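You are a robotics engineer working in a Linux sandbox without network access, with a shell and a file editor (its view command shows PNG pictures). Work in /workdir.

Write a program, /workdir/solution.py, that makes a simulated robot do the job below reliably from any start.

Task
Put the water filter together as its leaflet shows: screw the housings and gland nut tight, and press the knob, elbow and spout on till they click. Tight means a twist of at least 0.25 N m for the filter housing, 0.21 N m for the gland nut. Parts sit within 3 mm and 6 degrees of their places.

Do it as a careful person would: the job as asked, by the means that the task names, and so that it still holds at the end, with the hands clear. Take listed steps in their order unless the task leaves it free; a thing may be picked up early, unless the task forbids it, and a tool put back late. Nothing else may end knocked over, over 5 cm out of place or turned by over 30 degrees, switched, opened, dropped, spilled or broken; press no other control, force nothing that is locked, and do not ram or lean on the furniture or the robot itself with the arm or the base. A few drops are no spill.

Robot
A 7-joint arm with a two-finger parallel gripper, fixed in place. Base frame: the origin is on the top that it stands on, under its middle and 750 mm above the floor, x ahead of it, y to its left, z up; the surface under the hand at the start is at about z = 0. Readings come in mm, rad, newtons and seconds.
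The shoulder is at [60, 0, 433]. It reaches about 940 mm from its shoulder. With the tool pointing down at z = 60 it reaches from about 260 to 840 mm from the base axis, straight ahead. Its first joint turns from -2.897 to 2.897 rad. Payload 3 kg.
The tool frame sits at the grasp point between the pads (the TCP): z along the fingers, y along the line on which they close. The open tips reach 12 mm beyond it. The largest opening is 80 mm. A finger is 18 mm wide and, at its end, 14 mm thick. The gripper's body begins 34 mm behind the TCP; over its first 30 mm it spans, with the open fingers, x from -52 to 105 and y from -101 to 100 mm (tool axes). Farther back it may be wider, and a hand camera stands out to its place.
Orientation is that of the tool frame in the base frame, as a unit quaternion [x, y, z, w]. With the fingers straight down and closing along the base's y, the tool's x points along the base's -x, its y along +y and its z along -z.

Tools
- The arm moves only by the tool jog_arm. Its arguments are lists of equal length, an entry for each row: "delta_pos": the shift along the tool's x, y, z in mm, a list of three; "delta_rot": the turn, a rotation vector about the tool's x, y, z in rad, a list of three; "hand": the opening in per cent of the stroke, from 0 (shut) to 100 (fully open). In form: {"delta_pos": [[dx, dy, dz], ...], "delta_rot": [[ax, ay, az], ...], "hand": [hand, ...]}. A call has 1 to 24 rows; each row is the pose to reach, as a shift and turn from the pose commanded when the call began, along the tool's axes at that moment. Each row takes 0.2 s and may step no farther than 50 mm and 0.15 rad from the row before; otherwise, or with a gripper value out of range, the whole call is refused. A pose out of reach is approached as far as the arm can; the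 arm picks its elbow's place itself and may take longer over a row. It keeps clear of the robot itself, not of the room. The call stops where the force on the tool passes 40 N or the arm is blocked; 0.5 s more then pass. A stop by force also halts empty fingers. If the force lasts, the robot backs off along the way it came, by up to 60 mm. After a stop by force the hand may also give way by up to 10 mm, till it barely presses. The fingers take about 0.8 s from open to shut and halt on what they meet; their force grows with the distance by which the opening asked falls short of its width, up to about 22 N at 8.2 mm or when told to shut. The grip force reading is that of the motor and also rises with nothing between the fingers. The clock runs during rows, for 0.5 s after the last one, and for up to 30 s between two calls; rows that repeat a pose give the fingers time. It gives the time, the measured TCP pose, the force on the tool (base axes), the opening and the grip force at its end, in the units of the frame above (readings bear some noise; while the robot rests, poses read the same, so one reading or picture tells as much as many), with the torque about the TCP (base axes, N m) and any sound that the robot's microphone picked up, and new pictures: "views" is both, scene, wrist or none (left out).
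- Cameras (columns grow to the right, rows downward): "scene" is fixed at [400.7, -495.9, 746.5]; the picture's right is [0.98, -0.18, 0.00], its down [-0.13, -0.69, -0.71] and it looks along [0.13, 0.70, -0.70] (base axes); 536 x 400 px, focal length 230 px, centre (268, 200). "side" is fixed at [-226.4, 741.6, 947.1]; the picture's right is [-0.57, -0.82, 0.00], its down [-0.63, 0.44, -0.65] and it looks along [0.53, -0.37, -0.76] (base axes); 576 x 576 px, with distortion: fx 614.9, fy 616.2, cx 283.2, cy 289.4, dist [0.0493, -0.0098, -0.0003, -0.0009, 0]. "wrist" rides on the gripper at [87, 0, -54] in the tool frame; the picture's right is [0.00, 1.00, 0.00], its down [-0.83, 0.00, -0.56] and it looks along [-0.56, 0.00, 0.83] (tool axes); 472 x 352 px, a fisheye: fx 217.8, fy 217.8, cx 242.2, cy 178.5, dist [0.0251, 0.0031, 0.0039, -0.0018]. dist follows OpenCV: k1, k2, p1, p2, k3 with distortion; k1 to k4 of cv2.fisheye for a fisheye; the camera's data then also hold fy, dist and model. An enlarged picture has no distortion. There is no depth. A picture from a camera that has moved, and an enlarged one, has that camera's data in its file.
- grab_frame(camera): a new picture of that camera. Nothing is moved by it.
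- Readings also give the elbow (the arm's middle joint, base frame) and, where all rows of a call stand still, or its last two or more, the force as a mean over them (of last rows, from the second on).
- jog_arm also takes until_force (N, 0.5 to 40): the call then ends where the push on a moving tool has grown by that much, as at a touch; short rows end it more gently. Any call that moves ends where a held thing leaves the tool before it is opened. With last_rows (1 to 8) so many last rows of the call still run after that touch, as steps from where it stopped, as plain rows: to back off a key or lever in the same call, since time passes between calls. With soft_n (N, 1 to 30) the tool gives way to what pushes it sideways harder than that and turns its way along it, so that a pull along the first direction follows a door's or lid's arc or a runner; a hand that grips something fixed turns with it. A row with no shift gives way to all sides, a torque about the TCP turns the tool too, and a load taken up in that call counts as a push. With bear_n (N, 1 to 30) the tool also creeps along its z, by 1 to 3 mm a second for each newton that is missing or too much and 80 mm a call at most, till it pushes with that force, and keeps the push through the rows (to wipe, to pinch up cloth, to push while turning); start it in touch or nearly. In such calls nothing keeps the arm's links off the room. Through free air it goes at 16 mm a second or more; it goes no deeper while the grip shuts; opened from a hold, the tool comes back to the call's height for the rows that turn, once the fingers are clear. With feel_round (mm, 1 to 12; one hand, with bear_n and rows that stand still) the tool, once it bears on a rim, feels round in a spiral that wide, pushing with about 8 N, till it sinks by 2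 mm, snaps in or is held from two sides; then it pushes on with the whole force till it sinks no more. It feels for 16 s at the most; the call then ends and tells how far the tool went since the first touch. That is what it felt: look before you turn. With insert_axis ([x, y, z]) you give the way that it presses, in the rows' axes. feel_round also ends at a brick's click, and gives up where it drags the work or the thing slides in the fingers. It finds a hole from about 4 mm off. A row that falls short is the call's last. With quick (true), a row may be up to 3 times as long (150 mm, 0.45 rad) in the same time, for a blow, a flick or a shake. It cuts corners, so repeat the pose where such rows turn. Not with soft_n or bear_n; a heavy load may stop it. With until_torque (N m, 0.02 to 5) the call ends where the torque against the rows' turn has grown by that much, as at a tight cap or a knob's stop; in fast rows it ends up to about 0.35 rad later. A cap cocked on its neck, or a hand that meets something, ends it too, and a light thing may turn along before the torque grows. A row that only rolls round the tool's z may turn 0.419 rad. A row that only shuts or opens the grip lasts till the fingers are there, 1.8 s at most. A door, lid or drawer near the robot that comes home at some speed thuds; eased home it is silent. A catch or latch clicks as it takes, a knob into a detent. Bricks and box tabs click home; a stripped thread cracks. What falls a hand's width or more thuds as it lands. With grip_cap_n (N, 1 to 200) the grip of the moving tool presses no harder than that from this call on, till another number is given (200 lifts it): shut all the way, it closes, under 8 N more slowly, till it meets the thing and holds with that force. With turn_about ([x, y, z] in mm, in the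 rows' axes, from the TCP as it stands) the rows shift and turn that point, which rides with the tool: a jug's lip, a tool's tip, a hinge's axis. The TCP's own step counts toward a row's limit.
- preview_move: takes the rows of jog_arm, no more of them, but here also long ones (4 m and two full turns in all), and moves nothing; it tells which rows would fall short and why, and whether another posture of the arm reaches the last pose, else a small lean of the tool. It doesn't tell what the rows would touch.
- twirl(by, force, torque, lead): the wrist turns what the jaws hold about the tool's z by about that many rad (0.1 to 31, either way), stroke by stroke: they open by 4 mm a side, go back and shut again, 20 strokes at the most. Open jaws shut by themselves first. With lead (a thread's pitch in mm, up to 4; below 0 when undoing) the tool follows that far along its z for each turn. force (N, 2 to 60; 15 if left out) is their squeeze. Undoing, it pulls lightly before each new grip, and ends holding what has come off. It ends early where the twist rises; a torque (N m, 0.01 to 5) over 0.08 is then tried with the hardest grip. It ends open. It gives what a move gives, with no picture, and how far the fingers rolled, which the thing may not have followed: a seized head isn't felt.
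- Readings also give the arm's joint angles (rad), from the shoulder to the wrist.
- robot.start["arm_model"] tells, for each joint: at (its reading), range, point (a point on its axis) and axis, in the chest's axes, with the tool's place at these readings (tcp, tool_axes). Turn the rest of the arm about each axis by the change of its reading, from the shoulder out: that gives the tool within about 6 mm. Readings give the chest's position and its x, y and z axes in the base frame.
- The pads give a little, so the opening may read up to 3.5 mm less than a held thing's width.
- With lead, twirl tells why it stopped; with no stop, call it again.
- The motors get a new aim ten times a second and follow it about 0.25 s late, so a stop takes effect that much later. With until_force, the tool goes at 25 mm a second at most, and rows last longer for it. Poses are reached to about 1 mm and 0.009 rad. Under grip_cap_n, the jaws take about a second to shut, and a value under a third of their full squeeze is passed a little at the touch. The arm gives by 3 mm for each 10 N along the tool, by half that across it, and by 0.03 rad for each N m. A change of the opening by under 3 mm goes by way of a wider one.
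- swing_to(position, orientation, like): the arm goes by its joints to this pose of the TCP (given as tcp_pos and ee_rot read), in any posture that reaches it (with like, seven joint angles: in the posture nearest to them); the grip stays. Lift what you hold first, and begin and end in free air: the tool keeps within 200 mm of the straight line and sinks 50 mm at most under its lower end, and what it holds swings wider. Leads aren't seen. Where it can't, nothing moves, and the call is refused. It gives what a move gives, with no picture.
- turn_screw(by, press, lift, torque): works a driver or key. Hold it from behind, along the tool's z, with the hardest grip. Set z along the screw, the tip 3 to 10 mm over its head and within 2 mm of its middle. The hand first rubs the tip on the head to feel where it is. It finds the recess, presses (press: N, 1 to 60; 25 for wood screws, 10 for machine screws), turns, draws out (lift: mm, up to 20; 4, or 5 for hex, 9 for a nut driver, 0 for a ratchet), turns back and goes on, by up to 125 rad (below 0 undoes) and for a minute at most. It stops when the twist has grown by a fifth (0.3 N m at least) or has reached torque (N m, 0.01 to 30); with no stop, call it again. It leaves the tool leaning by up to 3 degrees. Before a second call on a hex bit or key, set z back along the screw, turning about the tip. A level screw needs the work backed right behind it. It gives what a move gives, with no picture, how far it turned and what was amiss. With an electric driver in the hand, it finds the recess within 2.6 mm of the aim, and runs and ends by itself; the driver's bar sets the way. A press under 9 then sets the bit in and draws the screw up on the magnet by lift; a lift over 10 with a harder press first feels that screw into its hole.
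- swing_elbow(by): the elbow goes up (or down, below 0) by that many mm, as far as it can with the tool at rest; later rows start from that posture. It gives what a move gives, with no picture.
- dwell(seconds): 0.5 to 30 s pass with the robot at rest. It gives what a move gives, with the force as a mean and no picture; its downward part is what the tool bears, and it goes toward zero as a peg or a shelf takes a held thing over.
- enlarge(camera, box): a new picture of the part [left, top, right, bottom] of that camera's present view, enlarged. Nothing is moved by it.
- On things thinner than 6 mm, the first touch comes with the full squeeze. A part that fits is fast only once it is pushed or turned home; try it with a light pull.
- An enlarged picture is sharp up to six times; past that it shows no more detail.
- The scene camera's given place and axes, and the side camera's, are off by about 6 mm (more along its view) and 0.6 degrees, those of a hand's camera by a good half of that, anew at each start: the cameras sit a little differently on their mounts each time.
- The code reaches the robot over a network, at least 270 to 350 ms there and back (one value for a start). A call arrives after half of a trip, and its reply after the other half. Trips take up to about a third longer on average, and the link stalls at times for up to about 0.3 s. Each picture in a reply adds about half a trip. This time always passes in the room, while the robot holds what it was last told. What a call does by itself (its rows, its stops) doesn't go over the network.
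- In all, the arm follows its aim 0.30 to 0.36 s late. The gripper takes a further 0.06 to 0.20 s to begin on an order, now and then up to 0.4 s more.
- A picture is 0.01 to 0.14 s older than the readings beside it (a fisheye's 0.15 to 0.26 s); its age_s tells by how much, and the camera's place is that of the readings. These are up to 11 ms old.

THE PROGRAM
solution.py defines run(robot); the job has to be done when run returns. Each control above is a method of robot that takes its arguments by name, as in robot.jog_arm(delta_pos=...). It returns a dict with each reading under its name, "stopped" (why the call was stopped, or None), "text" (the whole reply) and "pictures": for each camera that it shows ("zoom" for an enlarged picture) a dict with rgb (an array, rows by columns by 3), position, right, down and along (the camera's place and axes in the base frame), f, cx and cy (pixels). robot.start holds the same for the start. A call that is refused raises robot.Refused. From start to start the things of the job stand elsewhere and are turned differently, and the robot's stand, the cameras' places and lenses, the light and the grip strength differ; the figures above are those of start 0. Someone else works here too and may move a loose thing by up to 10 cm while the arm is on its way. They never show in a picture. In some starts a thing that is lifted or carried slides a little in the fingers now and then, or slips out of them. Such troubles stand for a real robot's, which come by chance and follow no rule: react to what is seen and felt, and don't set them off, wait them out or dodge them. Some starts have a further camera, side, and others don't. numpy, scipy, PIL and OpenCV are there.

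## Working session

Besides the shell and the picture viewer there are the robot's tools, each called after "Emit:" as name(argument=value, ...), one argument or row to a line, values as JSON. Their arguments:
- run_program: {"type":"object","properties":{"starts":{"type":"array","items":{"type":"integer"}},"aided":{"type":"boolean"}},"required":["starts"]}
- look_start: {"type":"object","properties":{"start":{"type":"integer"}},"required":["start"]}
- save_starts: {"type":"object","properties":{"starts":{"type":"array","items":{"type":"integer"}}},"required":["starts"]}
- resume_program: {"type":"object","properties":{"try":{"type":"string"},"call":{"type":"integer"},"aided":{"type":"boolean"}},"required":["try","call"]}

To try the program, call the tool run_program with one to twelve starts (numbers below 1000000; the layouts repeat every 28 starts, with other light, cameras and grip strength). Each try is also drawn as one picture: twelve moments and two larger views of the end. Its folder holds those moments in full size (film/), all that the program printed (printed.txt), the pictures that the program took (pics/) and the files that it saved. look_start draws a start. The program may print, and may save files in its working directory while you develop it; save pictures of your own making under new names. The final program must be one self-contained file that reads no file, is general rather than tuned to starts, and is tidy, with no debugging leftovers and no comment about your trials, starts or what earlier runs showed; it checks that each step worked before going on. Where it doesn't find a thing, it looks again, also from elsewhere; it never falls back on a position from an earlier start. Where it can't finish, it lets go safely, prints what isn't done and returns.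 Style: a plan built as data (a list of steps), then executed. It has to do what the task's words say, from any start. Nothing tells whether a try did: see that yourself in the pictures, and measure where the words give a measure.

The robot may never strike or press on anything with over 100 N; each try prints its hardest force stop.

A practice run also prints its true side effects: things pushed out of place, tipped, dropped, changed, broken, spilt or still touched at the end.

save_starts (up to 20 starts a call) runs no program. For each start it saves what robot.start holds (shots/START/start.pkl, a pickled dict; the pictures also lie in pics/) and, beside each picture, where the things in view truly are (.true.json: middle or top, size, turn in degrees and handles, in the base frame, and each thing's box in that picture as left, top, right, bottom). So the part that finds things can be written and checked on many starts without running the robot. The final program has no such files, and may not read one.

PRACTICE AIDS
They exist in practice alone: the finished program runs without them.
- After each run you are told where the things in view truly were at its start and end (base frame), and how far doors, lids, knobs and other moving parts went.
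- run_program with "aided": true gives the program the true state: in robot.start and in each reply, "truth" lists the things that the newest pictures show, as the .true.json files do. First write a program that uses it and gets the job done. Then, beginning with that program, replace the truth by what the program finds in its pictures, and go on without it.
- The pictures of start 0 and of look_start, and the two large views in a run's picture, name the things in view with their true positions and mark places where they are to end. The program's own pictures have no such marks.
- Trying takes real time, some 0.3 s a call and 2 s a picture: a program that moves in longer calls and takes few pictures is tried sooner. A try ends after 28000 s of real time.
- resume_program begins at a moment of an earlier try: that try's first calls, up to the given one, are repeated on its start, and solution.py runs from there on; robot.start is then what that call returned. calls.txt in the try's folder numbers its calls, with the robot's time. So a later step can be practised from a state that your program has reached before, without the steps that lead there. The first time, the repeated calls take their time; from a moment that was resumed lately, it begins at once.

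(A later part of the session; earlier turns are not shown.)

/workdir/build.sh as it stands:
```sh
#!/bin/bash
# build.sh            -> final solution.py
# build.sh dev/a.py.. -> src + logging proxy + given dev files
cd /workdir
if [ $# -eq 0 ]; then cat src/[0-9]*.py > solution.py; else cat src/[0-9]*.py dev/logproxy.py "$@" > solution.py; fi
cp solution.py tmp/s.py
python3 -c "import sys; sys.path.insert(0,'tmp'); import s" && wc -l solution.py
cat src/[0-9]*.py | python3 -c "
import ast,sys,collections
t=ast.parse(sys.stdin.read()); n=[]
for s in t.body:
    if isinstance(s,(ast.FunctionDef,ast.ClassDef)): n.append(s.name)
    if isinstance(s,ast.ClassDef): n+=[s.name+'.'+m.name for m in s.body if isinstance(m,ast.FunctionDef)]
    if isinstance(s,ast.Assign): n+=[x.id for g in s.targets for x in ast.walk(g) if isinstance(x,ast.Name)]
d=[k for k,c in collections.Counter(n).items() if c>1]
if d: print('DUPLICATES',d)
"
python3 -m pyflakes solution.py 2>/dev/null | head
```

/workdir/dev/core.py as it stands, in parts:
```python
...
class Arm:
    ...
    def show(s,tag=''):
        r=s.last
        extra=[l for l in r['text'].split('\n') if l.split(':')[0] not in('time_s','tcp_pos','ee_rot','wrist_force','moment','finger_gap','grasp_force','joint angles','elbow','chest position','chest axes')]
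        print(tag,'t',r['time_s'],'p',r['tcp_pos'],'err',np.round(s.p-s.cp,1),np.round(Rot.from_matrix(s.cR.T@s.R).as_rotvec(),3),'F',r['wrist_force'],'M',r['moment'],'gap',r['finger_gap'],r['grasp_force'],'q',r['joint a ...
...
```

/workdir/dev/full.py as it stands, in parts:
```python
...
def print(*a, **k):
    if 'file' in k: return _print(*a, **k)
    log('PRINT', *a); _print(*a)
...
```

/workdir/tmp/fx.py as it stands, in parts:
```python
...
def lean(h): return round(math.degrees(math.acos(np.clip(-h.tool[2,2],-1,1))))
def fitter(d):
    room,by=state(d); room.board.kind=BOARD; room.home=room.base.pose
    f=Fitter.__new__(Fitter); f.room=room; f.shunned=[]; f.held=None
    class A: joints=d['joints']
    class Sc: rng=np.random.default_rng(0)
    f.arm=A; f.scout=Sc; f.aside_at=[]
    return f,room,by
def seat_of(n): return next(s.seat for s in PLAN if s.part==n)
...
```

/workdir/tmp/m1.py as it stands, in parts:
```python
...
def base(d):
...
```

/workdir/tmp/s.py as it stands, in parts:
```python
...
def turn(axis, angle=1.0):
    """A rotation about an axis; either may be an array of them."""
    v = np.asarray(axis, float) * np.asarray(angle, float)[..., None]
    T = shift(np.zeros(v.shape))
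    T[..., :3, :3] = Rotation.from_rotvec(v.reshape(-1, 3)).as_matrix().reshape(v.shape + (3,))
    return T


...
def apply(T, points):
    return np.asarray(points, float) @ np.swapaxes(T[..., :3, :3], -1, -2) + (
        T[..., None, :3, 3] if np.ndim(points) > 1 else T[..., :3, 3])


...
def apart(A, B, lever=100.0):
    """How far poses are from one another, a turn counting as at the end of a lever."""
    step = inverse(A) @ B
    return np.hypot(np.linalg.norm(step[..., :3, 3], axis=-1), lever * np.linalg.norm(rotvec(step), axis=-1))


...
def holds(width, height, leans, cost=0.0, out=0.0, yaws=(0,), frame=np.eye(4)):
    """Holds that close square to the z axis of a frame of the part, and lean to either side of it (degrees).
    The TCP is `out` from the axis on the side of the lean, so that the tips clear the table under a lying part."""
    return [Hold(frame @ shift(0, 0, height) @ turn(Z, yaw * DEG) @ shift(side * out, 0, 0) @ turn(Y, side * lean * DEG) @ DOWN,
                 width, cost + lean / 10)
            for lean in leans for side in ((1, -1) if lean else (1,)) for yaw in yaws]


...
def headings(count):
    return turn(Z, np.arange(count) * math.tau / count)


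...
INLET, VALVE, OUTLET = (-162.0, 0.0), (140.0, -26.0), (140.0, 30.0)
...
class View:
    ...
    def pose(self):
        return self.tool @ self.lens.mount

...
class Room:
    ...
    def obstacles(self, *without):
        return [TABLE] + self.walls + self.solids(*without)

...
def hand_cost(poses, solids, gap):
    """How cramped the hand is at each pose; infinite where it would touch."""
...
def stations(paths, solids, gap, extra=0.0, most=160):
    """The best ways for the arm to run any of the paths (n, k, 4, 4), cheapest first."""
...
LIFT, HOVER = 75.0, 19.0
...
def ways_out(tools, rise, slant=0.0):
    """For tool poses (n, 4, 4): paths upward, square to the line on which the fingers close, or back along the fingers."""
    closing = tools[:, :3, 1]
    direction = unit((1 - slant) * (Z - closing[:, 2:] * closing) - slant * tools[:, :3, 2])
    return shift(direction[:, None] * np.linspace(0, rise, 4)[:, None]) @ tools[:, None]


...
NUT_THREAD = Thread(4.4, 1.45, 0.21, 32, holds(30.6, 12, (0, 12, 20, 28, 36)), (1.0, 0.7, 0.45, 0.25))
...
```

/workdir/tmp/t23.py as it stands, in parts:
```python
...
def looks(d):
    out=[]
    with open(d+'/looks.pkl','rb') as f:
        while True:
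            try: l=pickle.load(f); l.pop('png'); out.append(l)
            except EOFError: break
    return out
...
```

```bash
cd /workdir && cat tmp/fx.py tmp/t38.py dev/data.py dev/logproxy.py dev/full.py dev/sub.py sum.sh lg.sh; ls runs | tail -5; nproc
```

```text
import sys; sys.path.insert(0,'/workdir/dev')
from data import *
def lean(h): return round(math.degrees(math.acos(np.clip(-h.tool[2,2],-1,1))))
def fitter(d):
    room,by=state(d); room.board.kind=BOARD; room.home=room.base.pose
    f=Fitter.__new__(Fitter); f.room=room; f.shunned=[]; f.held=None
    class A: joints=d['joints']
    class Sc: rng=np.random.default_rng(0)
    f.arm=A; f.scout=Sc; f.aside_at=[]
    return f,room,by
def seat_of(n): return next(s.seat for s in PLAN if s.part==n)
def places(goal,p,solids): return [f'{lean(h)}w{h.width}:{pl[0].cost:.0f}' for h in p.kind.holds for pl in [workable(goal.poses@h.tool,goal.rise,solids,h.width,goal.extra)] if pl]
from fx import *
for st,k in ((34,-3),(141,-3)):
    L=looks('046',st); ks=[k for k in sorted(L) if L[k]['step']=='inlet elbow' and not L[k]['held']]; d=L[ks[k]]
    f,room,by=fitter(d); p=by['inlet elbow']; solids=room.obstacles(p)
    print(st,show(p.pose),p.pose[:3,1],'base',show(room.base.pose),'board',show(room.board.pose))
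    g0=f.goal(p,seat_of(p.name)); print(' seat',places(g0,p,solids))
    g1=f.upright(p); print(' holder',g1.poses[0,:3,3],places(g1,p,solids)); o1=onward_costs(p,g1.poses,g0,solids); print('  onward',o1.round())
    g1=replace(g1,extra=10+o1); print(' holder with onward',places(g1,p,solids))
    g2=f.upright(p); o2=np.minimum(o1,onward_costs(p,g2.poses,g1,solids)); print('  onward2',o2.round()); g2=replace(g2,extra=10+o2); print(' holder2',places(g2,p,solids))
    g3=f.lying(p); print(' lying spots',np.unique((apply(g3.poses,p.kind.middle)).round(),axis=0).tolist(),len(g3.poses))
    for g in (g0,g1,g2):
        o=onward_costs(p,g3.poses,g,solids); print('  lying onward',[(int(round(q[2,1])),round(c)) for q,c in zip(g3.poses,o) if np.isfinite(c)][:20])
    print(' picks',[f'{lean(h)}w{h.width}:{pl[0].cost:.0f}' for h in p.kind.holds for pl in [workable(p.pose[None]@h.tool,LIFT,solids,h.width)] if pl])
    print(' spots',np.round(room.spots)[:,:2].tolist())
import sys,glob,pickle,json,time
sys.path[:0]=['/workdir/tmp','/workdir/dev','/workdir']
import numpy as np, cv2
from mont import mont
from layouts import things
np.set_printoptions(precision=2,suppress=True,linewidth=200)
def survey(n):
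    return pickle.load(open(sorted(glob.glob(f'/workdir/runs/*_start{n}/survey.pkl'))[-1],'rb'))
from s import *
def views_of(d, tags=('inner','outer')):
    lens=Lens(CAMERA.copy(),np.ones(3,np.float32)); V=[]
    for v in d['views']:
        if v['tag'] in tags: w=View(v['pic'],lens,80); w.tag=v['tag']; V.append(w)
    return lens,V
def draw(view,items,others=[],scale=2,crop=None):
    im=cv2.resize(view.rgb,None,fx=scale,fy=scale,interpolation=cv2.INTER_CUBIC)
    for kind,pose in items:
        P=view.samples(kind.outline,pose)[0][view.visible(kind.outline,pose,others)]
        for u in (view.project(P)[0]+.5)*scale: im[int(u[1]):int(u[1])+2,int(u[0]):int(u[0])+2]=(255,0,255)
    if crop:
        u=((view.project(apply(items[0][1],items[0][0].middle))[0]+.5)*scale).astype(int); im=np.pad(im,((crop,crop),(crop,crop),(0,0))); u=np.clip(u,0,472*scale)
        im=im[u[1]:u[1]+2*crop,u[0]:u[0]+2*crop]
    return im
def show(T): return f'({T[0,3]:.1f},{T[1,3]:.1f},{T[2,3]:.1f}) yaw {heading(T[:3,0])/DEG:.1f} tilt {between(T[:3,2],Z)/DEG:.0f}'
def kit():
    return [Thing('ring',RING) for _ in range(3)]+[Thing('housing',HOUSING) for _ in range(3)]+[Thing(c,cartridge(k)) for c,k in (('orange','orange'),('black','black'),('white','pale'))]+[Thing(n,k) for n,k in (('spout',SPOUT),('knob',KNOB),('spindle',SPINDLE),('elbow',ELBOW),('nut',NUT))]
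def centre(th,pose):
    c={'elbow':(8.5,0,20),'spout':(32.4,0,76)}.get(th.name,th.kind.middle); return apply(pose,c)
def error(th,pose,known):
    if pose is None: return 999,None
    c=centre(th,pose); t=min((t for t in known if th.name in t['name']),key=lambda t:np.linalg.norm(c-t['centre'])); return np.linalg.norm(c-t['centre']),t
def residuals(kind,pairs,others=[]):
    """median outward offsets per solid and sort of edge; pairs=(view,pose)"""
    o=kind.outline; idx=np.concatenate([[k]*len(edge_samples(s)) for k,s in enumerate(kind.shape)]); R={}
    for v,pose in pairs:
        seen=v.visible(o,pose,others)
        if not seen.any(): continue
        P,N,_,border=v.samples(o,pose); off,st,px=v.edges(P[seen],N[seen],2.0)
        ax=np.array([kind.shape[k].pose[:3,2] for k in idx]); top=(o.second*ax).sum(-1)
        for k,t,fl,b,x,s_ in zip(idx[seen],top[seen],o.flank[seen],border[seen],off,st):
            R.setdefault((int(k),'flank' if fl and not t else ('top' if t>0 else 'bot' if t<0 else 'side')+('' if b else '-in')),[]).append((x,s_))
    for k in sorted({k for k,_ in R}):
        s=kind.shape[k]; print(f'  {k} r{s.half[0]:.1f} z{s.pose[2,3]-s.half[2]:.1f}..{s.pose[2,3]+s.half[2]:.1f}',' | '.join(f'{w} n{len(v)} {np.median([a[0] for a in v]):+.2f}~{np.median(np.abs(np.array(v)[:,0]-np.median(np.array(v)[:,0]))):.2f} s{np.median([a[1] for a in v]):.2f}' for (kk,w),v in sorted(R.items()) if kk==k))
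def load(path):
    d=pickle.load(open(path,'rb')); lens=Lens(*d['lens']); V=[]
    for p in d['pics']:
        C=p['tool']@CAMERA; V.append(View(dict(rgb=p['rgb'],f=p['f'],cx=p['centre'][0]+.5,cy=p['centre'][1]+.5,position=C[:3,3],right=C[:3,0],down=C[:3,1],along=C[:3,2]),lens,p['gap']))
    room=Room(kit())
    for th,(nm,p,s) in zip(room.things,d['things']): th.pose,th.score=p,s
    return d,lens,V,room
def looks(run,start):
    out=[]
    with open(glob.glob(f'/workdir/runs/*{run}_start{start}/looks.pkl')[0],'rb') as f:
        while True:
            try: out.append(pickle.load(f))
            except EOFError: return {d['n']:d for d in out}
def view_of(d,lens=None):
    C=d['tool']@CAMERA
    return View(dict(rgb=cv2.imdecode(d['png'],1),f=d['f'],cx=d['centre'][0]+.5,cy=d['centre'][1]+.5,position=C[:3,3],right=C[:3,0],down=C[:3,1],along=C[:3,2]),lens or Lens(*d['lens']),d['gap'])
def state(d):
    parts=[Thing(s.part,s.kind) for s in PLAN]; room=Room(parts); by={t.name:t for t in room.things}
    for nm,p,s,on in d['things']: by[nm].pose,by[nm].score,by[nm].on=p,s,by.get(on)
    room.walls=[WALL.moved(room.base.pose)] if room.base.pose is not None else []
    room.spots=d["spots"]; return room,by


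# ======== DEV: logging proxy
import pickle, sys, time, traceback
np.set_printoptions(precision=2, suppress=True, linewidth=220)
OUT = None
def log(*a):
    global OUT
    if OUT is None: OUT = open('out.txt', 'w')
    print(*a, file=OUT); OUT.flush()
KEYS = ('time_s','tcp_pos','ee_rot','wrist_force','moment','finger_gap','grasp_force','joint angles','elbow','chest position','chest axes')
class Proxy:
    def __init__(s, robot):
        s._r = robot; s.start = robot.start; s.Refused = robot.Refused; s.n = 0; s.truth = robot.start.get('truth'); s.last = robot.start
    def __getattr__(s, name):
        fn = getattr(s._r, name)
        def call(**kw):
            short = {k: (np.round(v, 2).tolist() if isinstance(v, (list, float)) else v) for k, v in kw.items() if k not in ('delta_pos', 'delta_rot', 'hand', 'orientation', 'like')}
            if 'hand' in kw: short = dict(n=len(kw['hand']), d=np.round(kw['delta_pos'][-1], 1).tolist(), r=np.round(kw['delta_rot'][-1], 3).tolist(), h=round(kw['hand'][-1] * .8, 1), **short)
            s.n += 1
            if s.n > globals().get('DEV', {}).get('calls', 1500): raise RuntimeError('dev: call budget')
            try: r = fn(**kw)
            except s.Refused as e:
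                log(f'  #{s.n} {name} {short} REFUSED {e}'); raise
            if 'truth' in r: s.truth = r['truth']
            if 'tcp_pos' in r:
                s.last = r
                extra = [l[:150] for l in r['text'].split('\n') if l.split(':')[0] not in KEYS + ('mean force', 'stops so far') and 'joints allow a turn' not in l and not l.startswith('stopped')]
                st = str(r['stopped'] or '').replace('the force on the tool changed by as much as was asked', 'TOUCH').replace("; the commanded pose now lies on the row's line, as far along as the tool got", '').replace('stopped in ', '')
                f = lambda v: ','.join('%g' % x for x in v)
                log(f"  #{s.n} {name[:5]} {' '.join(f'{k}={f(v) if isinstance(v, list) else v}' for k, v in short.items() if k != 'position')} > t{r['time_s']:.0f} p {f(r['tcp_pos'])} F {f(r['wrist_force'])} M {f(r['moment'])} g {r['finger_gap']} q {f(np.round(r['joint angles'], 2))}", st, extra or '', *[f"yaw {t['yaw']}" for t in s.truth or [] if 'nut' in t['name'] and DEV.get('step') == 'gland nut'])
            elif 'heard' in r.get('text', ''): log('  pic', [l for l in r['text'].split('\n') if 'heard' in l])
            return r
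        return call


# ======== DEV: hooks round the real program
def S(T): return 'None' if T is None else f'({T[0,3]:.1f},{T[1,3]:.1f},{T[2,3]:.1f} y{heading(T[:3,0])/DEG:.0f} t{between(T[:3,2],Z)/DEG:.1f})'
DEV = {}
def truth_error(th, pose=None):
    pose = th.pose if pose is None else pose
    T = DEV['r'].truth
    if pose is None or not T: return '?'
    c = apply(pose, (8.5, 0, 20) if th.kind is ELBOW else (32.4, 0, 76) if th.kind is SPOUT else th.kind.middle)
    ts = [t for t in T if th.name.rstrip(' 123') in t['name']]
    if not ts: return '?'
    t = min(ts, key=lambda t: np.linalg.norm(c - t['centre'])); return f"err {(c - t['centre']).round(1).tolist()} tilt {t['tilt']}"
def hook(cls, name, after=None, before=None):
    old = getattr(cls, name)
    def new(self, *a, **k):
        state = before(self, *a, **k) if before else None
        t0 = time.process_time(); out = old(self, *a, **k)
        if after: after(self, out, state, time.process_time() - t0, *a, **k)
        return out
    setattr(cls, name, new)
def keep(self, v, state, dt, *a):
    f = DEV['f']
    with open('looks.pkl', 'ab') as o:
        pickle.dump(dict(n=DEV['r'].n, png=cv2.imencode('.png', v.rgb)[1], f=v.f, centre=v.centre, tool=v.tool, pose=f.arm.pose, gap=f.arm.gap, joints=f.arm.joints, lens=(v.lens.mount, v.lens.white),
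                         things=[(t.name, t.pose, t.score, t.on and t.on.name) for t in f.room.things], held=f.held and f.held.name, grip=f.grip, truth=DEV['r'].truth, step=DEV.get('step'), spots=f.room.spots), o)
hook(Scout, 'shoot', keep)
def lean_of(h): return round(math.degrees(math.acos(np.clip(-h.tool[2, 2], -1, 1))))
hook(Fitter, 'prepare', lambda s, c, _, dt, p, seat: log(f'PREP {p.name} at {S(p.pose)} {truth_error(p)} cost {c.cost:.0f} lean {lean_of(c.hold)} w{c.hold.width} to {c.goal.seat.on or "table"} cpu {dt:.0f}'))
hook(Scout, 'confirm', lambda s, ok, p0, dt, th, v: log(f'CONF #{DEV["r"].n} {th.name} {ok} s{th.score:.2f} moved {np.linalg.norm(th.middle - p0):.1f} {S(th.pose)} {truth_error(th)}'), lambda s, th, v: th.middle)
hook(Scout, 'search_base', lambda s, ok, _, dt, v: log(f'BASE {ok} {S(s.room.base.pose)} white {np.log(s.lens.white).round(2)}'))
hook(Room, 'search', lambda s, ok, _, dt, th, v, *a: log(f'SRCH #{DEV["r"].n} {th.name} {ok} s{th.score:.2f} {S(th.pose)} {truth_error(th)} views {len(v)} cpu {dt:.1f}'))
hook(Room, 'locate', lambda s, o, p0, dt, th, v, **k: log(f'LOCA #{DEV["r"].n} {th.name} {k or ""} s{th.score:.2f} by {(th.pose[:2, 3] - p0[:2, 3]).round(1)} {(heading(th.pose[:3, 0]) - heading(p0[:3, 0])) / DEG:.2f} riders ' + ' '.join(truth_error(p)[4:-7] for p in s.parts if p.on is th and p.kind is RING)), lambda s, th, v, **k: th.pose)
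hook(Fitter, 'stroke', lambda s, a, _, dt, b, ax, sp, th, tw: (DEV.update(turned=DEV.get('turned', 0) + a), is_tight(tw, th) and (log(f'TIGHT after {DEV.pop("turned") / math.tau:.2f} turns, twists {np.round(tw[-14:], 2).tolist()}'))))
hook(Fitter, 'close_on', lambda s, ok, _, dt, p, h: log(f'GRIP {p.name} {ok} gap {s.arm.gap} of {h.width} force {DEV["r"].last["grasp_force"]}'))
def after_sight(s, pose, st, dt, *a):
    d = st[0] @ inverse(s.grip); d = inverse(s.grip) @ st[0]; p = s.held
    foot = apply(inverse(s.grip), (0, 0, 0)) - apply(inverse(st[0]), (0, 0, 0))
    log(f'SIGHT #{DEV["r"].n} {p.name} foot moved {foot.round(1)} turned {(rotvec(d) / DEG).round(1)} {truth_error(p)} (before {truth_error(p, s.arm.pose @ inverse(st[0]))}) base moved {(s.room.base.pose[:2, 3] - st[1][:2, 3]).round(1)} goal {S(pose)}')
hook(Fitter, 'sight', after_sight, lambda s, *a: (s.grip, s.room.base.pose))
hook(Fitter, 'lower', lambda s, ok, n0, dt, pose, seat: log(f'LOWER {s.held.name} {ok} calls {DEV["r"].n - n0} d {(s.held.pose[:3, 3] - pose[:3, 3]).round(1)} {truth_error(s.held)}'), lambda *a: DEV['r'].n)
_strokes = choose_strokes
def choose_strokes(*a):
    s = _strokes(*a); log('STROKES', s and (lean_of(s[0]), round(s[1].cost), s[2])); return s
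_carry_out = carry_out
def carry_out(fitter, step, part):
    if DEV.get('only') and not any(k in step.part for k in DEV['only']): return
    DEV['step'] = step.part; log(f'STEP {step.part} #{DEV["r"].n} t{DEV["r"].last["time_s"]:.0f} cpu {time.process_time():.0f}'); return _carry_out(fitter, step, part)
hook(Fitter, '__init__', lambda s, *a: DEV.update(f=s))
def watch_truth(self, out, st, dt, reply):
    T, f = reply.get('truth'), DEV.get('f')
    if not T or not f: return
    T = [t for t in T if not any(k in t['name'] for k in ('base', 'leaflet', 'board'))]
    old = DEV.setdefault('T', [dict(t) for t in T])
    if len(old) == len(T):
        for o, t in zip(old, T):
            near = np.linalg.norm(np.array(t['centre']) - f.arm.pose[:3, 3]) < 130 and DEV.get('step', '').rstrip(' 123') in t['name']
            if np.linalg.norm(np.array(o['centre']) - t['centre']) > 2.5 or near:
                if not near: log(f'MOVED #{DEV["r"].n} {t["name"]} {o["centre"]} -> {t["centre"]} tilt {t["tilt"]} tcp {f.arm.pose[:3, 3].round()}')
                o.update(t)
hook(Arm, 'read', watch_truth)
_print = print
def print(*a, **k):
    if 'file' in k: return _print(*a, **k)
    log('PRINT', *a); _print(*a)
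_run = run
def run(robot):
    DEV['r'] = r = Proxy(robot)
    try: _run(r)
    except Exception: log('CRASH', traceback.format_exc()); _print('CRASH')
    log(f'END t{r.last["time_s"]:.0f} cpu {time.process_time():.0f}')
    b = DEV['f'].room.base.pose
    for t in (r.truth or []) if b is not None else []: log('FINAL', t['name'], apply(inverse(b), t['centre']).round(1), t['tilt'], round(t['yaw'] - heading(b[:3, 0]) / DEG) % 360)
def sub(path,a,b,count=1):
    s=open(path).read(); assert a in s,(path,a); open(path,'w').write(s.replace(a,b,count))
def cut(path,a,b,new):
    s=open(path).read(); i=s.index(a); j=s.index(b,i) if b else len(s); open(path,'w').write(s[:i]+new+s[j:])
#!/bin/bash
# sum.sh RUN : one summary per start
for d in /workdir/runs/*$1_start*; do f=$d/out.txt; echo -n "${d##*_}: "
grep -E '^LOWER' $f | awk '{for(i=1;i<=NF;i++) if($i=="calls") printf "%s%s%s ", substr($3,1,2), substr($(i-1),1,1), $(i+1)}'
echo "| $(grep ^END $f) calls $(grep -c '^  #' $f)"
grep -E '^(PRINT|CRASH)' $f | grep -v "Not done" | cut -c1-120 | uniq -c | head -8
python3 - $f <<'P'
import sys,re,numpy as np
want={'seal ring':[(-100,0,34),(-18,0,34),(64,0,34)],'white':[(-100,0,91)],'black':[(-18,0,91)],'orange':[(64,0,91)],'housing':[(-100,0,96),(-18,0,96),(64,0,96)],'spindle':[(140,-26,54)],'nut':[(140,-26,46)],'knob':[(140,-26,73)],'elbow':[(-170.3,0,52)],'spout':[(140,-2,109)]}
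bad=[];n=0
for l in open(sys.argv[1]):
    m=re.match(r'FINAL (.*) \[(.*)\] (\S+) (\S+)',l)
    if m:
        p=np.array(m.group(2).split(),float)
        for k,w in want.items():
            if k in m.group(1):
                n+=1; e=min((p-x for x in np.array(w)),key=np.linalg.norm)
                if np.linalg.norm(e[:2])>2.5 or abs(e[2])>1.1 or float(m.group(3))>2: bad.append(f'{k}{e.round(1).tolist()}t{m.group(3)}')
                if k in('elbow','spout'): bad.append(f'{k} yaw {m.group(4)}')
print('     final',n,' '.join(bad)[:300])
P
done
#!/bin/bash
# lg.sh RUN START [from-regex] [to-regex] ; A=1 shows the calls too
f=$(ls -d /workdir/runs/*$1_start$2)/out.txt
sed -n "/${3:-.}/,/${4:-ZZZZ}/p" $f | if [ -z "$A" ]; then grep -v '^  '; else cat; fi | sed 's/filter //;s/seal //;s/cartridge/cart/;s/valve //;s/swivel //;s/inlet //;s/gland //;s/, /,/g;s/until_//;s/r=0,0,0 //;s/-0,/0,/g' | cut -c1-${W:-190}
046_start40
046_start43
046_start44
046_start47
046_start52
2
```

```bash
cd /workdir && ./sum.sh 046 | cut -c1-200 | head -80
```

```text
start113: riT2 riT2 riT2 | END t1260 cpu 254 calls 431
      1 PRINT white cartridge: the white cartridge slipped out of the fingers
      3 PRINT white cartridge: the hand cannot get at the white cartridge
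      1 PRINT Stopped: the white cartridge has been tried 4 times
     final 14 white[-72.7, -137.7, -74.0]t90 black[-165.6, 126.3, -48.0]t0 orange[22.4, 101.3, -48.0]t0 spindle[139.3, -112.7, -32.0]t0 housing[-323.6, 128.4, -36.0]t0 housing[-20.6, 127.3, -36.0]t0 h
start141: riT3 riT2 riT2 riT2 caT2 caT2 caT2 hoT3 hoT3 hoT3 spT3 nuT2 knT3 elT2 elT2 elT2 elT2 elT2 elT2 elT2 elT2 elT2 elT2 elT2 elT2 elT2 elT2 elT2 elT2 elT2 elT2 elT2 | END t2661 cpu 277 calls 962
      1 PRINT seal ring 1: the seal ring 1 slipped out of the fingers
      1 PRINT seal ring 1: the seal ring 1 does not sit as it should
      1 PRINT inlet elbow: the inlet elbow slipped out of the fingers
      3 PRINT inlet elbow: no grip on the inlet elbow suits its seat
      1 PRINT Stopped: the inlet elbow has been tried 4 times
     final 14 spout[231.7, 100.8, -23.0]t1 spout yaw 270 elbow[449.8, -162.1, -44.0]t90 elbow yaw 27
start30: riT2 riT3 riT3 caT3 caT2 caT3 hoT3 hoT3 hoT3 spT3 nuF17 nuF16 nuT2 nuF15 nuF17 nuT2 nuF17 nuF17 nuT2 | END t1883 cpu 119 calls 586
      1 PRINT filter housing 2: the filter housing 2 slipped out of the fingers
      1 PRINT gland nut: the gland nut slipped out of the fingers
      3 PRINT gland nut: the gland nut would not go on
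      1 PRINT Stopped: the gland nut has been tried 4 times
     final 14 nut[176.2, -92.1, -39.0]t180 knob[322.0, -134.3, -63.0]t0 spout[230.2, 122.2, -23.0]t1 spout yaw 270 elbow[422.3, 199.9, -44.0]t90 elbow yaw 29
start33: riT2 riT2 riT3 caT2 caT2 caT2 hoT3 hoT3 hoT3 spT3 nuT4 knT2 knT2 elT3 elT2 spT2 | END t2161 cpu 117 calls 719
      1 PRINT filter housing 3: the filter housing 3 slipped out of the fingers
      1 PRINT gland nut: there is no room to turn the gland nut
     final 14 spout yaw 359 elbow yaw 1
start34: riT2 riT2 riT2 caT2 caT3 caT2 hoT3 hoT3 hoT3 spT2 nuT2 knT2 elT2 elT2 elT2 elT2 elT2 elT2 elT2 elT2 elT2 elT2 elT2 elT2 elT2 elT2 elT2 elT2 elT2 elT2 elT2 elT2 elT2 elT2 elT2 elT2 | END t3021
      1 PRINT valve spindle: the valve spindle slipped out of the fingers
      2 PRINT gland nut: there is no room to turn the gland nut
      4 PRINT inlet elbow: no grip on the inlet elbow suits its seat
      1 PRINT Stopped: the inlet elbow has been tried 4 times
     final 14 spout[229.2, 127.9, -23.0]t1 spout yaw 271 elbow[563.8, 27.8, -34.0]t90 elbow yaw 120
start37: riT2 riT2 riT2 caT2 caT3 caT3 hoT3 hoT3 hoT3 spT2 nuT2 knT3 elT2 elT3 elT3 spT3 | END t1953 cpu 89 calls 664
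     final 14 spout yaw 359 elbow yaw 1
start38: riT2 riT3 riT2 caT2 caT3 caT2 hoT3 hoT3 hoT3 spT2 nuT2 knT3 elT2 elT4 elT3 spT2 spT2 spT2 spT3 spT3 spT3 spT12 spT2 | END t2459 cpu 251 calls 795
      1 PRINT black cartridge: the black cartridge could not be carried to its place
      1 PRINT swivel spout: the swivel spout slipped out of the fingers
      1 PRINT swivel spout: the swivel spout would not go on
      1 PRINT swivel spout: the swivel spout came loose again
      1 PRINT swivel spout: the swivel spout slipped out of the fingers
      1 PRINT Stopped: the swivel spout has been tried 4 times
     final 14 spout[-377.4, 20.0, -89.0]t102 spout yaw 325 elbow yaw 359
start40: riT2 riT2 riT3 caT2 caT2 caT2 hoT3 hoT3 hoT3 spT2 nuT2 knT3 elT2 elT3 elT2 elT2 spT3 | END t1575 cpu 84 calls 538
     final 14 spout yaw 359 elbow yaw 359
start43: riT2 riT2 riT3 caT2 caT3 caT4 hoT3 hoT3 hoT3 spT2 nuT3 knT3 elT2 elT2 elT3 spT3 | END t1661 cpu 93 calls 503
     final 14 spout yaw 1 elbow yaw 1
start44: riT3 riT2 riT2 caT2 caT2 caT2 caT2 caT2 hoT3 hoT3 hoT3 spT2 nuT2 knF16 knF16 knT2 knF16 knF16 knT2 knF16 knF16 knT2 | END t2445 cpu 151 calls 707
      1 PRINT black cartridge: the black cartridge does not sit as it should
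      1 PRINT black cartridge: the black cartridge slipped out of the fingers
      1 PRINT valve knob: the valve knob slipped out of the fingers
      3 PRINT valve knob: the valve knob would not go on
      1 PRINT Stopped: the valve knob has been tried 4 times
     final 14 white[0.8, 3.3, 0.0]t0 seal ring[0.1, 2.6, 0.0]t0 seal ring[0.1, 3.0, 0.0]t0 housing[0.1, 2.6, 0.0]t0 knob[-279.6, -103.9, -63.0]t180 spout[235.1, 105.1, -23.0]t1 spout yaw 265 elbow[468
start47: riT2 riT2 riT2 caT2 caT3 caT2 hoT3 hoT3 hoT3 spT2 nuT2 knT2 elT3 elT3 spT2 | END t1875 cpu 79 calls 644
     final 14 spout yaw 0 elbow yaw 0
start52: riT2 riT2 riT2 caT2 caT2 caT2 hoT3 hoT3 hoT3 | END t1327 cpu 107 calls 404
      1 PRINT valve spindle: the valve spindle slipped out of the fingers
      3 PRINT valve spindle: the hand cannot get at the valve spindle
      1 PRINT Stopped: the valve spindle has been tried 4 times
     final 14 spindle[270.9, -20.5, -37.0]t90 nut[123.7, 72.4, -29.0]t0 knob[59.7, 121.7, -63.0]t0 spout[282.6, 93.3, -23.0]t1 spout yaw 266 elbow[681.7, -22.5, -44.0]t90 elbow yaw 287
```

```bash
cd /workdir && ./build.sh && cat > tmp/t39.py <<'E'
from fx import *
for st in (33,34,37,40,43,47,141,38,44):
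    L=looks('046',st); ks=[k for k in sorted(L) if L[k]['step']=='gland nut' and not L[k]['held']]
    last=None
    for k in ks:
        d=L[k]; f,room,by=fitter(d); p=by['gland nut']
        if p.on is not room.base and np.linalg.norm(p.middle-apply(room.base.pose,(*VALVE,50)))>10: continue
        if last is not None and apart(last,room.base.pose)<0.3: continue
        last=room.base.pose
        seat=seat_of('gland nut'); solids=room.obstacles(p); pose=room.base.pose@seat.pose
        out=[]
        for hold in NUT_THREAD.holds:
            for span in (0.45,0.25):
                tools=pose@headings(72)[:,None]@turn(Z,np.linspace(0,span,7))@hold.tool
                paths=np.concatenate([tools,ways_out(tools[:,-1],LIFT)[:,1:]],1)
                hc=hand_cost(paths.reshape(-1,4,4),solids,hold.width+9).reshape(72,-1).max(-1)
                s=stations(paths,solids,hold.width+9,most=40)
                if np.isfinite(hc).any(): out.append(f'{lean(hold)}/{span}:{np.isfinite(hc).sum()}h' + (f',{s[0].cost:.0f}' if s else ''))
        print(st,k,show(room.base.pose),' '.join(out))
E
cd tmp && python3 t39.py
```

```text
1983 solution.py
33 508 (298.9,-73.3,0.0) yaw -135.2 tilt 0 
33 515 (298.8,-73.7,0.0) yaw -135.1 tilt 0 
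33 521 (299.2,-74.1,0.0) yaw -135.1 tilt 0 36/0.25:1h,9 36/0.25:1h,10
33 714 (297.1,-74.5,0.0) yaw -135.1 tilt 0 36/0.25:1h,9 36/0.25:1h,10
34 441 (299.8,-73.4,0.0) yaw -135.0 tilt 0 
34 446 (299.6,-74.0,0.0) yaw -135.2 tilt 0 
34 453 (299.8,-73.7,0.0) yaw -135.1 tilt 0 
34 671 (297.9,-73.6,0.0) yaw -135.1 tilt 0 
37 443 (260.6,61.1,0.0) yaw -90.9 tilt 0 12/0.25:2h 20/0.45:1h 20/0.25:3h 28/0.25:1h,15 28/0.25:1h,17 36/0.25:2h,8 36/0.25:2h,8
37 627 (260.3,59.7,0.0) yaw -91.1 tilt 0 12/0.25:2h 20/0.45:1h 20/0.25:3h 36/0.25:2h,8 36/0.25:2h,9
40 383 (265.2,358.4,0.0) yaw -90.3 tilt 0 12/0.25:2h,8 12/0.25:2h,9 20/0.45:1h,13 20/0.25:5h,7 20/0.25:2h,11 28/0.45:2h,12 28/0.25:6h,7 28/0.25:2h,7 36/0.45:3h,9 36/0.25:7h,6 36/0.45:2h,9 36/0.25:4h,7
40 480 (265.2,357.1,0.0) yaw -90.5 tilt 0 12/0.25:2h,8 12/0.25:1h,10 20/0.45:1h,13 20/0.25:4h,7 20/0.25:1h,11 28/0.45:2h,12 28/0.25:6h,8 28/0.25:2h,7 36/0.45:2h,9 36/0.25:6h,6 36/0.45:2h,9 36/0.25:4h,7
43 394 (231.8,-144.1,0.0) yaw -134.9 tilt 0 12/0.25:3h,9 12/0.45:5h,8 12/0.25:8h,7 20/0.25:3h,8 20/0.45:7h,8 20/0.25:10h,7 28/0.45:2h,9 28/0.25:4h,7 28/0.45:8h,5 28/0.25:10h,5 36/0.45:5h,6 36/0.25:7h,5 36/0.45:10h,5 36/0.25:12h,5
43 470 (230.2,-143.4,0.0) yaw -134.6 tilt 0 12/0.25:3h,9 12/0.45:5h,8 12/0.25:8h,7 20/0.25:3h,8 20/0.45:7h,8 20/0.25:10h,7 28/0.45:2h,9 28/0.25:4h,7 28/0.45:8h,5 28/0.25:10h,5 36/0.45:5h,6 36/0.25:7h,5 36/0.45:10h,5 36/0.25:12h,5
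47 458 (260.7,59.3,0.0) yaw -91.3 tilt 0 12/0.25:2h 20/0.45:1h 20/0.25:3h 36/0.25:2h,8 36/0.25:2h,9
47 625 (258.9,58.3,0.0) yaw -91.4 tilt 0 12/0.25:2h 20/0.25:3h 36/0.25:1h,9 36/0.25:1h,9
141 523 (290.9,213.6,0.0) yaw 0.0 tilt 0 0/0.25:1h,13 12/0.25:5h,8 12/0.45:18h,6 12/0.25:21h,6 20/0.45:1h,12 20/0.25:6h,6 20/0.45:20h,5 20/0.25:23h,5 28/0.45:4h,8 28/0.25:8h,5 28/0.45:22h,4 28/0.25:24h,4 36/0.45:10h,5 36/0.25:14h,4 36/0.45:24h,4 36/0.25:26h,4
141 572 (290.4,213.1,0.0) yaw -0.0 tilt 0 0/0.25:1h,13 12/0.25:5h,8 12/0.45:18h,6 12/0.25:21h,6 20/0.45:1h,12 20/0.25:6h,6 20/0.45:20h,5 20/0.25:23h,5 28/0.45:4h,8 28/0.25:8h,5 28/0.45:22h,4 28/0.25:24h,4 36/0.45:10h,5 36/0.25:14h,4 36/0.45:24h,4 36/0.25:26h,4
38 525 (229.6,-146.2,0.0) yaw -135.1 tilt 0 12/0.25:3h,9 12/0.45:5h,8 12/0.25:8h,7 20/0.25:3h,8 20/0.45:7h,8 20/0.25:10h,7 28/0.45:2h,9 28/0.25:4h,7 28/0.45:9h,5 28/0.25:11h,5 36/0.45:5h,6 36/0.25:7h,5 36/0.45:10h,5 36/0.25:12h,5
38 580 (228.8,-145.5,0.0) yaw -135.1 tilt 0 12/0.25:3h,9 12/0.45:5h,8 12/0.25:8h,7 20/0.25:3h,8 20/0.45:7h,8 20/0.25:10h,7 28/0.45:2h,9 28/0.25:4h,7 28/0.45:9h,5 28/0.25:11h,5 36/0.45:5h,6 36/0.25:7h,5 36/0.45:10h,5 36/0.25:12h,5
44 536 (441.8,67.6,-0.0) yaw -134.9 tilt 0 0/0.25:1h,14 12/0.25:5h,8 12/0.45:18h,7 12/0.25:21h,6 20/0.45:1h,13 20/0.25:6h,7 20/0.45:20h,5 20/0.25:23h,5 28/0.45:4h,9 28/0.25:8h,7 28/0.45:22h,5 28/0.25:24h,5 36/0.45:10h,7 36/0.25:14h,5 36/0.45:24h,6 36/0.25:26h,6
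44 596 (441.6,67.3,-0.0) yaw -134.7 tilt 0 0/0.25:1h,14 12/0.25:5h,8 12/0.45:18h,7 12/0.25:21h,6 20/0.45:1h,13 20/0.25:6h,7 20/0.45:20h,5 20/0.25:23h,5 28/0.45:4h,9 28/0.25:8h,7 28/0.45:22h,5 28/0.25:24h,5 36/0.45:10h,7 36/0.25:14h,5 36/0.45:24h,6 36/0.25:26h,6
```

```bash
cd /workdir && ./lg.sh 046 34 'STEP gland' 'STEP valve knob' | cut -c1-170; ./lg.sh 046 33 'STEP gland' 'STEP valve knob' | cut -c1-170
```

```text
STEP nut #414 t1086 cpu 64
SRCH #423 nut True s0.88 (-5.5,-183.6,-0.0 y0 t0.0) err [-0.5,-0.6,-0.0] tilt 0 views 2 cpu 0.7
PREP nut at (-5.5,-183.6,-0.0 y0 t0.0) err [-0.5,-0.6,-0.0] tilt 0 cost 20 lean 42 w30.6 to base cpu 1
CONF #427 nut True s1.00 moved 0.4 (-5.6,-183.3,-0.0 y-120 t0.0) err [-0.6,-0.3,-0.0] tilt 0
CONF #430 nut True s1.00 moved 0.1 (-5.6,-183.2,-0.0 y-120 t0.0) err [-0.6,-0.2,-0.0] tilt 0
GRIP nut True gap 29.7 of 30.6 force 27.0
LOCA #436 base  s0.21 by [-1.   1.5] 0.26 riders [0.5,1.3,0.0] [0.5,0.4,0.0] [-0.5,-0.6,0.0]
SIGHT #436 nut foot moved [0. 0. 0.] turned [0. 0. 0.] err [-0.4,-0.6,0.2] tilt 0 (before err [-0.4,-0.6,0.2] tilt 0) base moved [-1.   1.5] goal (182.3,-153.9,43.4 y-85 
LOWER nut True calls 2 d [ 0.1 -0.4 -0. ] err [0.5,-0.3,0.4] tilt 0
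LOCA #441 base  s0.34 by [-0.1 -0.6] -0.15 riders [0.5,0.5,0.0] [0.4,-0.3,0.0] [-0.8,-1.1,0.0]
CONF #441 nut True s1.00 moved 0.0 (182.0,-154.3,43.4 y-135 t0.0) err [-0.0,-0.3,0.4] tilt 0
STROKES None
PRINT nut: there is no room to turn the gland nut
LOCA #449 base {'widely': True} s0.70 by [0.2 0.2] 0.05 riders [0.7,0.8,0.0] [0.6,-0.0,0.0] [-0.6,-0.9,0.0]
LOCA #456 board {'widely': True} s0.63 by [-0.9 -0.4] -1.13 riders 
STROKES None
PRINT nut: there is no room to turn the gland nut
LOCA #464 base {'widely': True} s0.68 by [ 0.  -0.3] 0.00 riders [0.7,0.5,0.0] [0.6,-0.3,0.0] [-0.5,-1.2,0.0]
LOCA #470 board {'widely': True} s0.63 by [-0.1  0.1] -0.01 riders 
STROKES (36,10,0.25)
MOVED #619 orange cart [256.0,-119.0,91.0] -> [253.0,-119.0,91.0] tilt 0 tcp [ 180. -154.   52.]
TIGHT after 3.32 turns,twists [0.18,0.34,0.22,0.22,0.26,0.16,0.25,0.12,0.18,0.15,0.13,-0.18,0.36,0.31]
LOCA #671 base  s0.38 by [ 0.6 -0.2] -0.46 riders [0.9,0.1,0.0] [0.4,-0.2,0.0] [-0.2,-0.6,0.0]
STEP knob #671 t1656 cpu 90
STEP nut #477 t1262 cpu 81
SRCH #485 nut True s0.86 (256.8,-453.1,-1.1 y-0 t0.6) err [-0.2,-0.1,-1.1] tilt 0 views 2 cpu 0.5
PREP nut at (256.8,-453.1,-1.1 y-0 t0.6) err [-0.2,-0.1,-1.1] tilt 0 cost 18 lean 0 w30.6 to base cpu 1
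CONF #491 nut True s1.00 moved 0.5 (256.3,-453.3,-1.1 y-120 t0.6) err [-0.6,-0.3,-1.1] tilt 0
CONF #494 nut True s1.00 moved 1.1 (255.8,-454.3,-1.1 y-120 t0.6) err [-1.2,-1.3,-1.1] tilt 0
GRIP nut True gap 30.2 of 30.6 force 37.5
LOCA #501 base  s0.36 by [-1.   0.9] 0.06 riders [-0.2,1.2,0.0] [-1.4,0.4,0.0] [-0.5,-0.5,0.0]
SIGHT #501 nut foot moved [0. 0. 0.] turned [0. 0. 0.] err [2.2,-1.0,-1.4] tilt 1 (before err [2.2,-1.0,-1.4] tilt 1) base moved [-1.   0.9] goal (181.3,-153.6,43.4 y-15 
LOWER nut True calls 4 d [ 2.3 -0.9 -1. ] err [1.6,-0.5,-0.6] tilt 0
LOCA #508 base  s0.41 by [-0.1 -0.4] 0.04 riders [-0.4,0.9,0.0] [-1.4,0.0,0.0] [-0.5,0.2,0.0]
CONF #508 nut True s1.00 moved 0.3 (181.5,-154.3,43.4 y-135 t0.0) err [-0.5,-0.3,0.4] tilt 0
STROKES None
PRINT nut: there is no room to turn the gland nut
LOCA #518 base {'widely': True} s0.64 by [ 0.4 -0.4] 0.05 riders [-0.1,0.6,0.0] [-1.1,-0.3,0.0] [-0.1,-0.3,0.0]
LOCA #524 board {'widely': True} s0.65 by [-0.3 -0.1] 0.06 riders 
STROKES (36,9,0.25)
MOVED #642 ring [314.0,-61.0,34.0] -> [311.0,-61.0,34.0] tilt 0 tcp [ 181. -155.   52.]
MOVED #642 ring [255.0,-119.0,34.0] -> [252.0,-118.0,34.0] tilt 0 tcp [ 181. -155.   52.]
MOVED #704 orange cart [255.0,-120.0,91.0] -> [252.0,-119.0,91.0] tilt 0 tcp [ 180. -156.   51.]
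TIGHT after 3.23 turns,twists [0.19,0.23,0.15,0.32,0.23,0.26,0.22,0.11,0.35,0.24,0.21,0.23,0.15,0.27]
LOCA #714 base  s0.39 by [0.5 0.2] -0.57 riders [0.1,-0.3,0.0] [-0.5,-0.7,0.0] [-0.1,-1.0,0.0]
STEP knob #714 t1855 cpu 98
```

```bash
cd /workdir && cat > tmp/t39.py <<'E'
from fx import *
for st,k in ((33,508),(34,446),(47,625),(40,480),(43,394)):
        L=looks('046',st)
        d=L[k]; f,room,by=fitter(d); p=by['gland nut']
        seat=seat_of('gland nut'); solids=room.obstacles(p); pose=room.base.pose@seat.pose
        for gap in (9,6):
          out=[]
          for hold in holds(30.6,12,(28,36,44,52,60)):
            for span in (0.7,0.45,0.25,0.15):
                tools=pose@headings(144)[:,None]@turn(Z,np.linspace(0,span,7))@hold.tool
                paths=np.concatenate([tools,ways_out(tools[:,-1],LIFT)[:,1:]],1)
                hc=hand_cost(paths.reshape(-1,4,4),solids,hold.width+gap).reshape(144,-1).max(-1)
                s=stations(paths,solids,hold.width+gap,most=40)
                if s: out.append(f'{lean(hold)}/{span}:{np.isfinite(hc).sum()}h' + (f',{s[0].cost:.0f}' if s else ''))
          print(st,gap,' '.join(out))
E
cd tmp && python3 t39.py
```

```text
33 9 36/0.25:1h,10 36/0.15:1h,9 36/0.25:1h,11 36/0.15:1h,10 44/0.45:1h,13 44/0.25:3h,7 44/0.15:2h,7 44/0.45:1h,20 44/0.25:3h,16 44/0.15:2h,16 52/0.45:4h,12 52/0.25:4h,11 52/0.15:4h,11
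33 6 36/0.25:1h,10 36/0.15:1h,9 36/0.25:1h,11 36/0.15:1h,10 44/0.45:1h,13 44/0.25:3h,7 44/0.15:2h,7 44/0.45:1h,20 44/0.25:3h,16 44/0.15:2h,16 52/0.45:4h,12 52/0.25:3h,11 52/0.15:4h,11
34 9 28/0.15:1h,13 28/0.15:1h,14 36/0.25:1h,10 36/0.15:1h,9 36/0.25:1h,10 36/0.15:1h,9 44/0.45:1h,12 44/0.25:3h,7 44/0.15:3h,6 44/0.25:3h,14 44/0.15:3h,12 52/0.45:4h,12 52/0.25:4h,11 52/0.15:5h,11
34 6 28/0.15:1h,13 28/0.15:1h,14 36/0.25:1h,10 36/0.15:1h,9 36/0.25:1h,10 36/0.15:1h,9 44/0.45:1h,12 44/0.25:3h,7 44/0.15:3h,7 44/0.25:3h,14 44/0.15:3h,12 52/0.45:4h,12 52/0.25:4h,11 52/0.15:5h,11
47 9 28/0.15:3h,10 28/0.15:3h,13 36/0.25:3h,9 36/0.15:5h,7 36/0.25:3h,9 36/0.15:5h,8 44/0.45:1h,10 44/0.25:6h,6 44/0.15:8h,6 44/0.15:2h,14 52/0.45:4h,12 52/0.25:8h,11 52/0.15:11h,11
47 6 28/0.15:3h,10 28/0.15:3h,13 36/0.25:3h,9 36/0.15:5h,7 36/0.25:3h,9 36/0.15:5h,8 44/0.45:1h,11 44/0.25:6h,7 44/0.15:8h,6 44/0.15:2h,15 52/0.45:4h,12 52/0.25:8h,11 52/0.15:11h,11
40 9 28/0.45:5h,11 28/0.25:13h,8 28/0.15:19h,6 28/0.45:1h,13 28/0.25:5h,7 28/0.15:8h,6 36/0.45:4h,9 36/0.25:13h,6 36/0.15:17h,5 36/0.45:4h,9 36/0.25:8h,7 36/0.15:10h,6 44/0.45:6h,7 44/0.25:11h,6 44/0.15:13h,6 44/0.15:3h,15 52/0.7:2h,13 52/0.45:8h,10 52/0.25:12h,10 52/0.15:15h,9 60/0.15:3h,15
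40 6 28/0.45:5h,11 28/0.25:13h,8 28/0.15:19h,7 28/0.45:1h,13 28/0.25:5h,7 28/0.15:8h,7 36/0.45:4h,9 36/0.25:13h,6 36/0.15:17h,6 36/0.45:4h,9 36/0.25:8h,7 36/0.15:10h,6 44/0.45:6h,7 44/0.25:11h,6 44/0.15:13h,6 44/0.15:3h,15 52/0.7:2h,13 52/0.45:8h,10 52/0.25:12h,10 52/0.15:15h,9 60/0.15:3h,15
43 9 28/0.45:4h,9 28/0.25:8h,6 28/0.15:11h,6 28/0.7:11h,6 28/0.45:17h,5 28/0.25:21h,5 28/0.15:24h,5 36/0.7:4h,11 36/0.45:10h,6 36/0.25:14h,5 36/0.15:16h,5 36/0.7:14h,5 36/0.45:20h,5 36/0.25:24h,5 36/0.15:26h,5 44/0.7:16h,5 44/0.45:22h,5 44/0.25:27h,5 44/0.15:29h,5 44/0.25:1h,15 44/0.15:4h,13 52/0.7:19h,5 52/0.45:25h,4 52/0.25:29h,3 52/0.15:32h,3 60/0.7:8h,8 60/0.45:14h,4 60/0.25:18h,4 60/0.15:20h,4
43 6 28/0.45:4h,9 28/0.25:8h,6 28/0.15:11h,6 28/0.7:11h,6 28/0.45:17h,5 28/0.25:21h,5 28/0.15:24h,5 36/0.7:4h,11 36/0.45:10h,6 36/0.25:14h,5 36/0.15:16h,5 36/0.7:14h,6 36/0.45:20h,5 36/0.25:24h,5 36/0.15:26h,5 44/0.7:16h,5 44/0.45:22h,5 44/0.25:27h,5 44/0.15:29h,5 44/0.25:1h,15 44/0.15:4h,13 52/0.7:19h,5 52/0.45:25h,4 52/0.25:29h,4 52/0.15:32h,4 60/0.7:8h,8 60/0.45:14h,5 60/0.25:18h,4 60/0.15:20h,4
```

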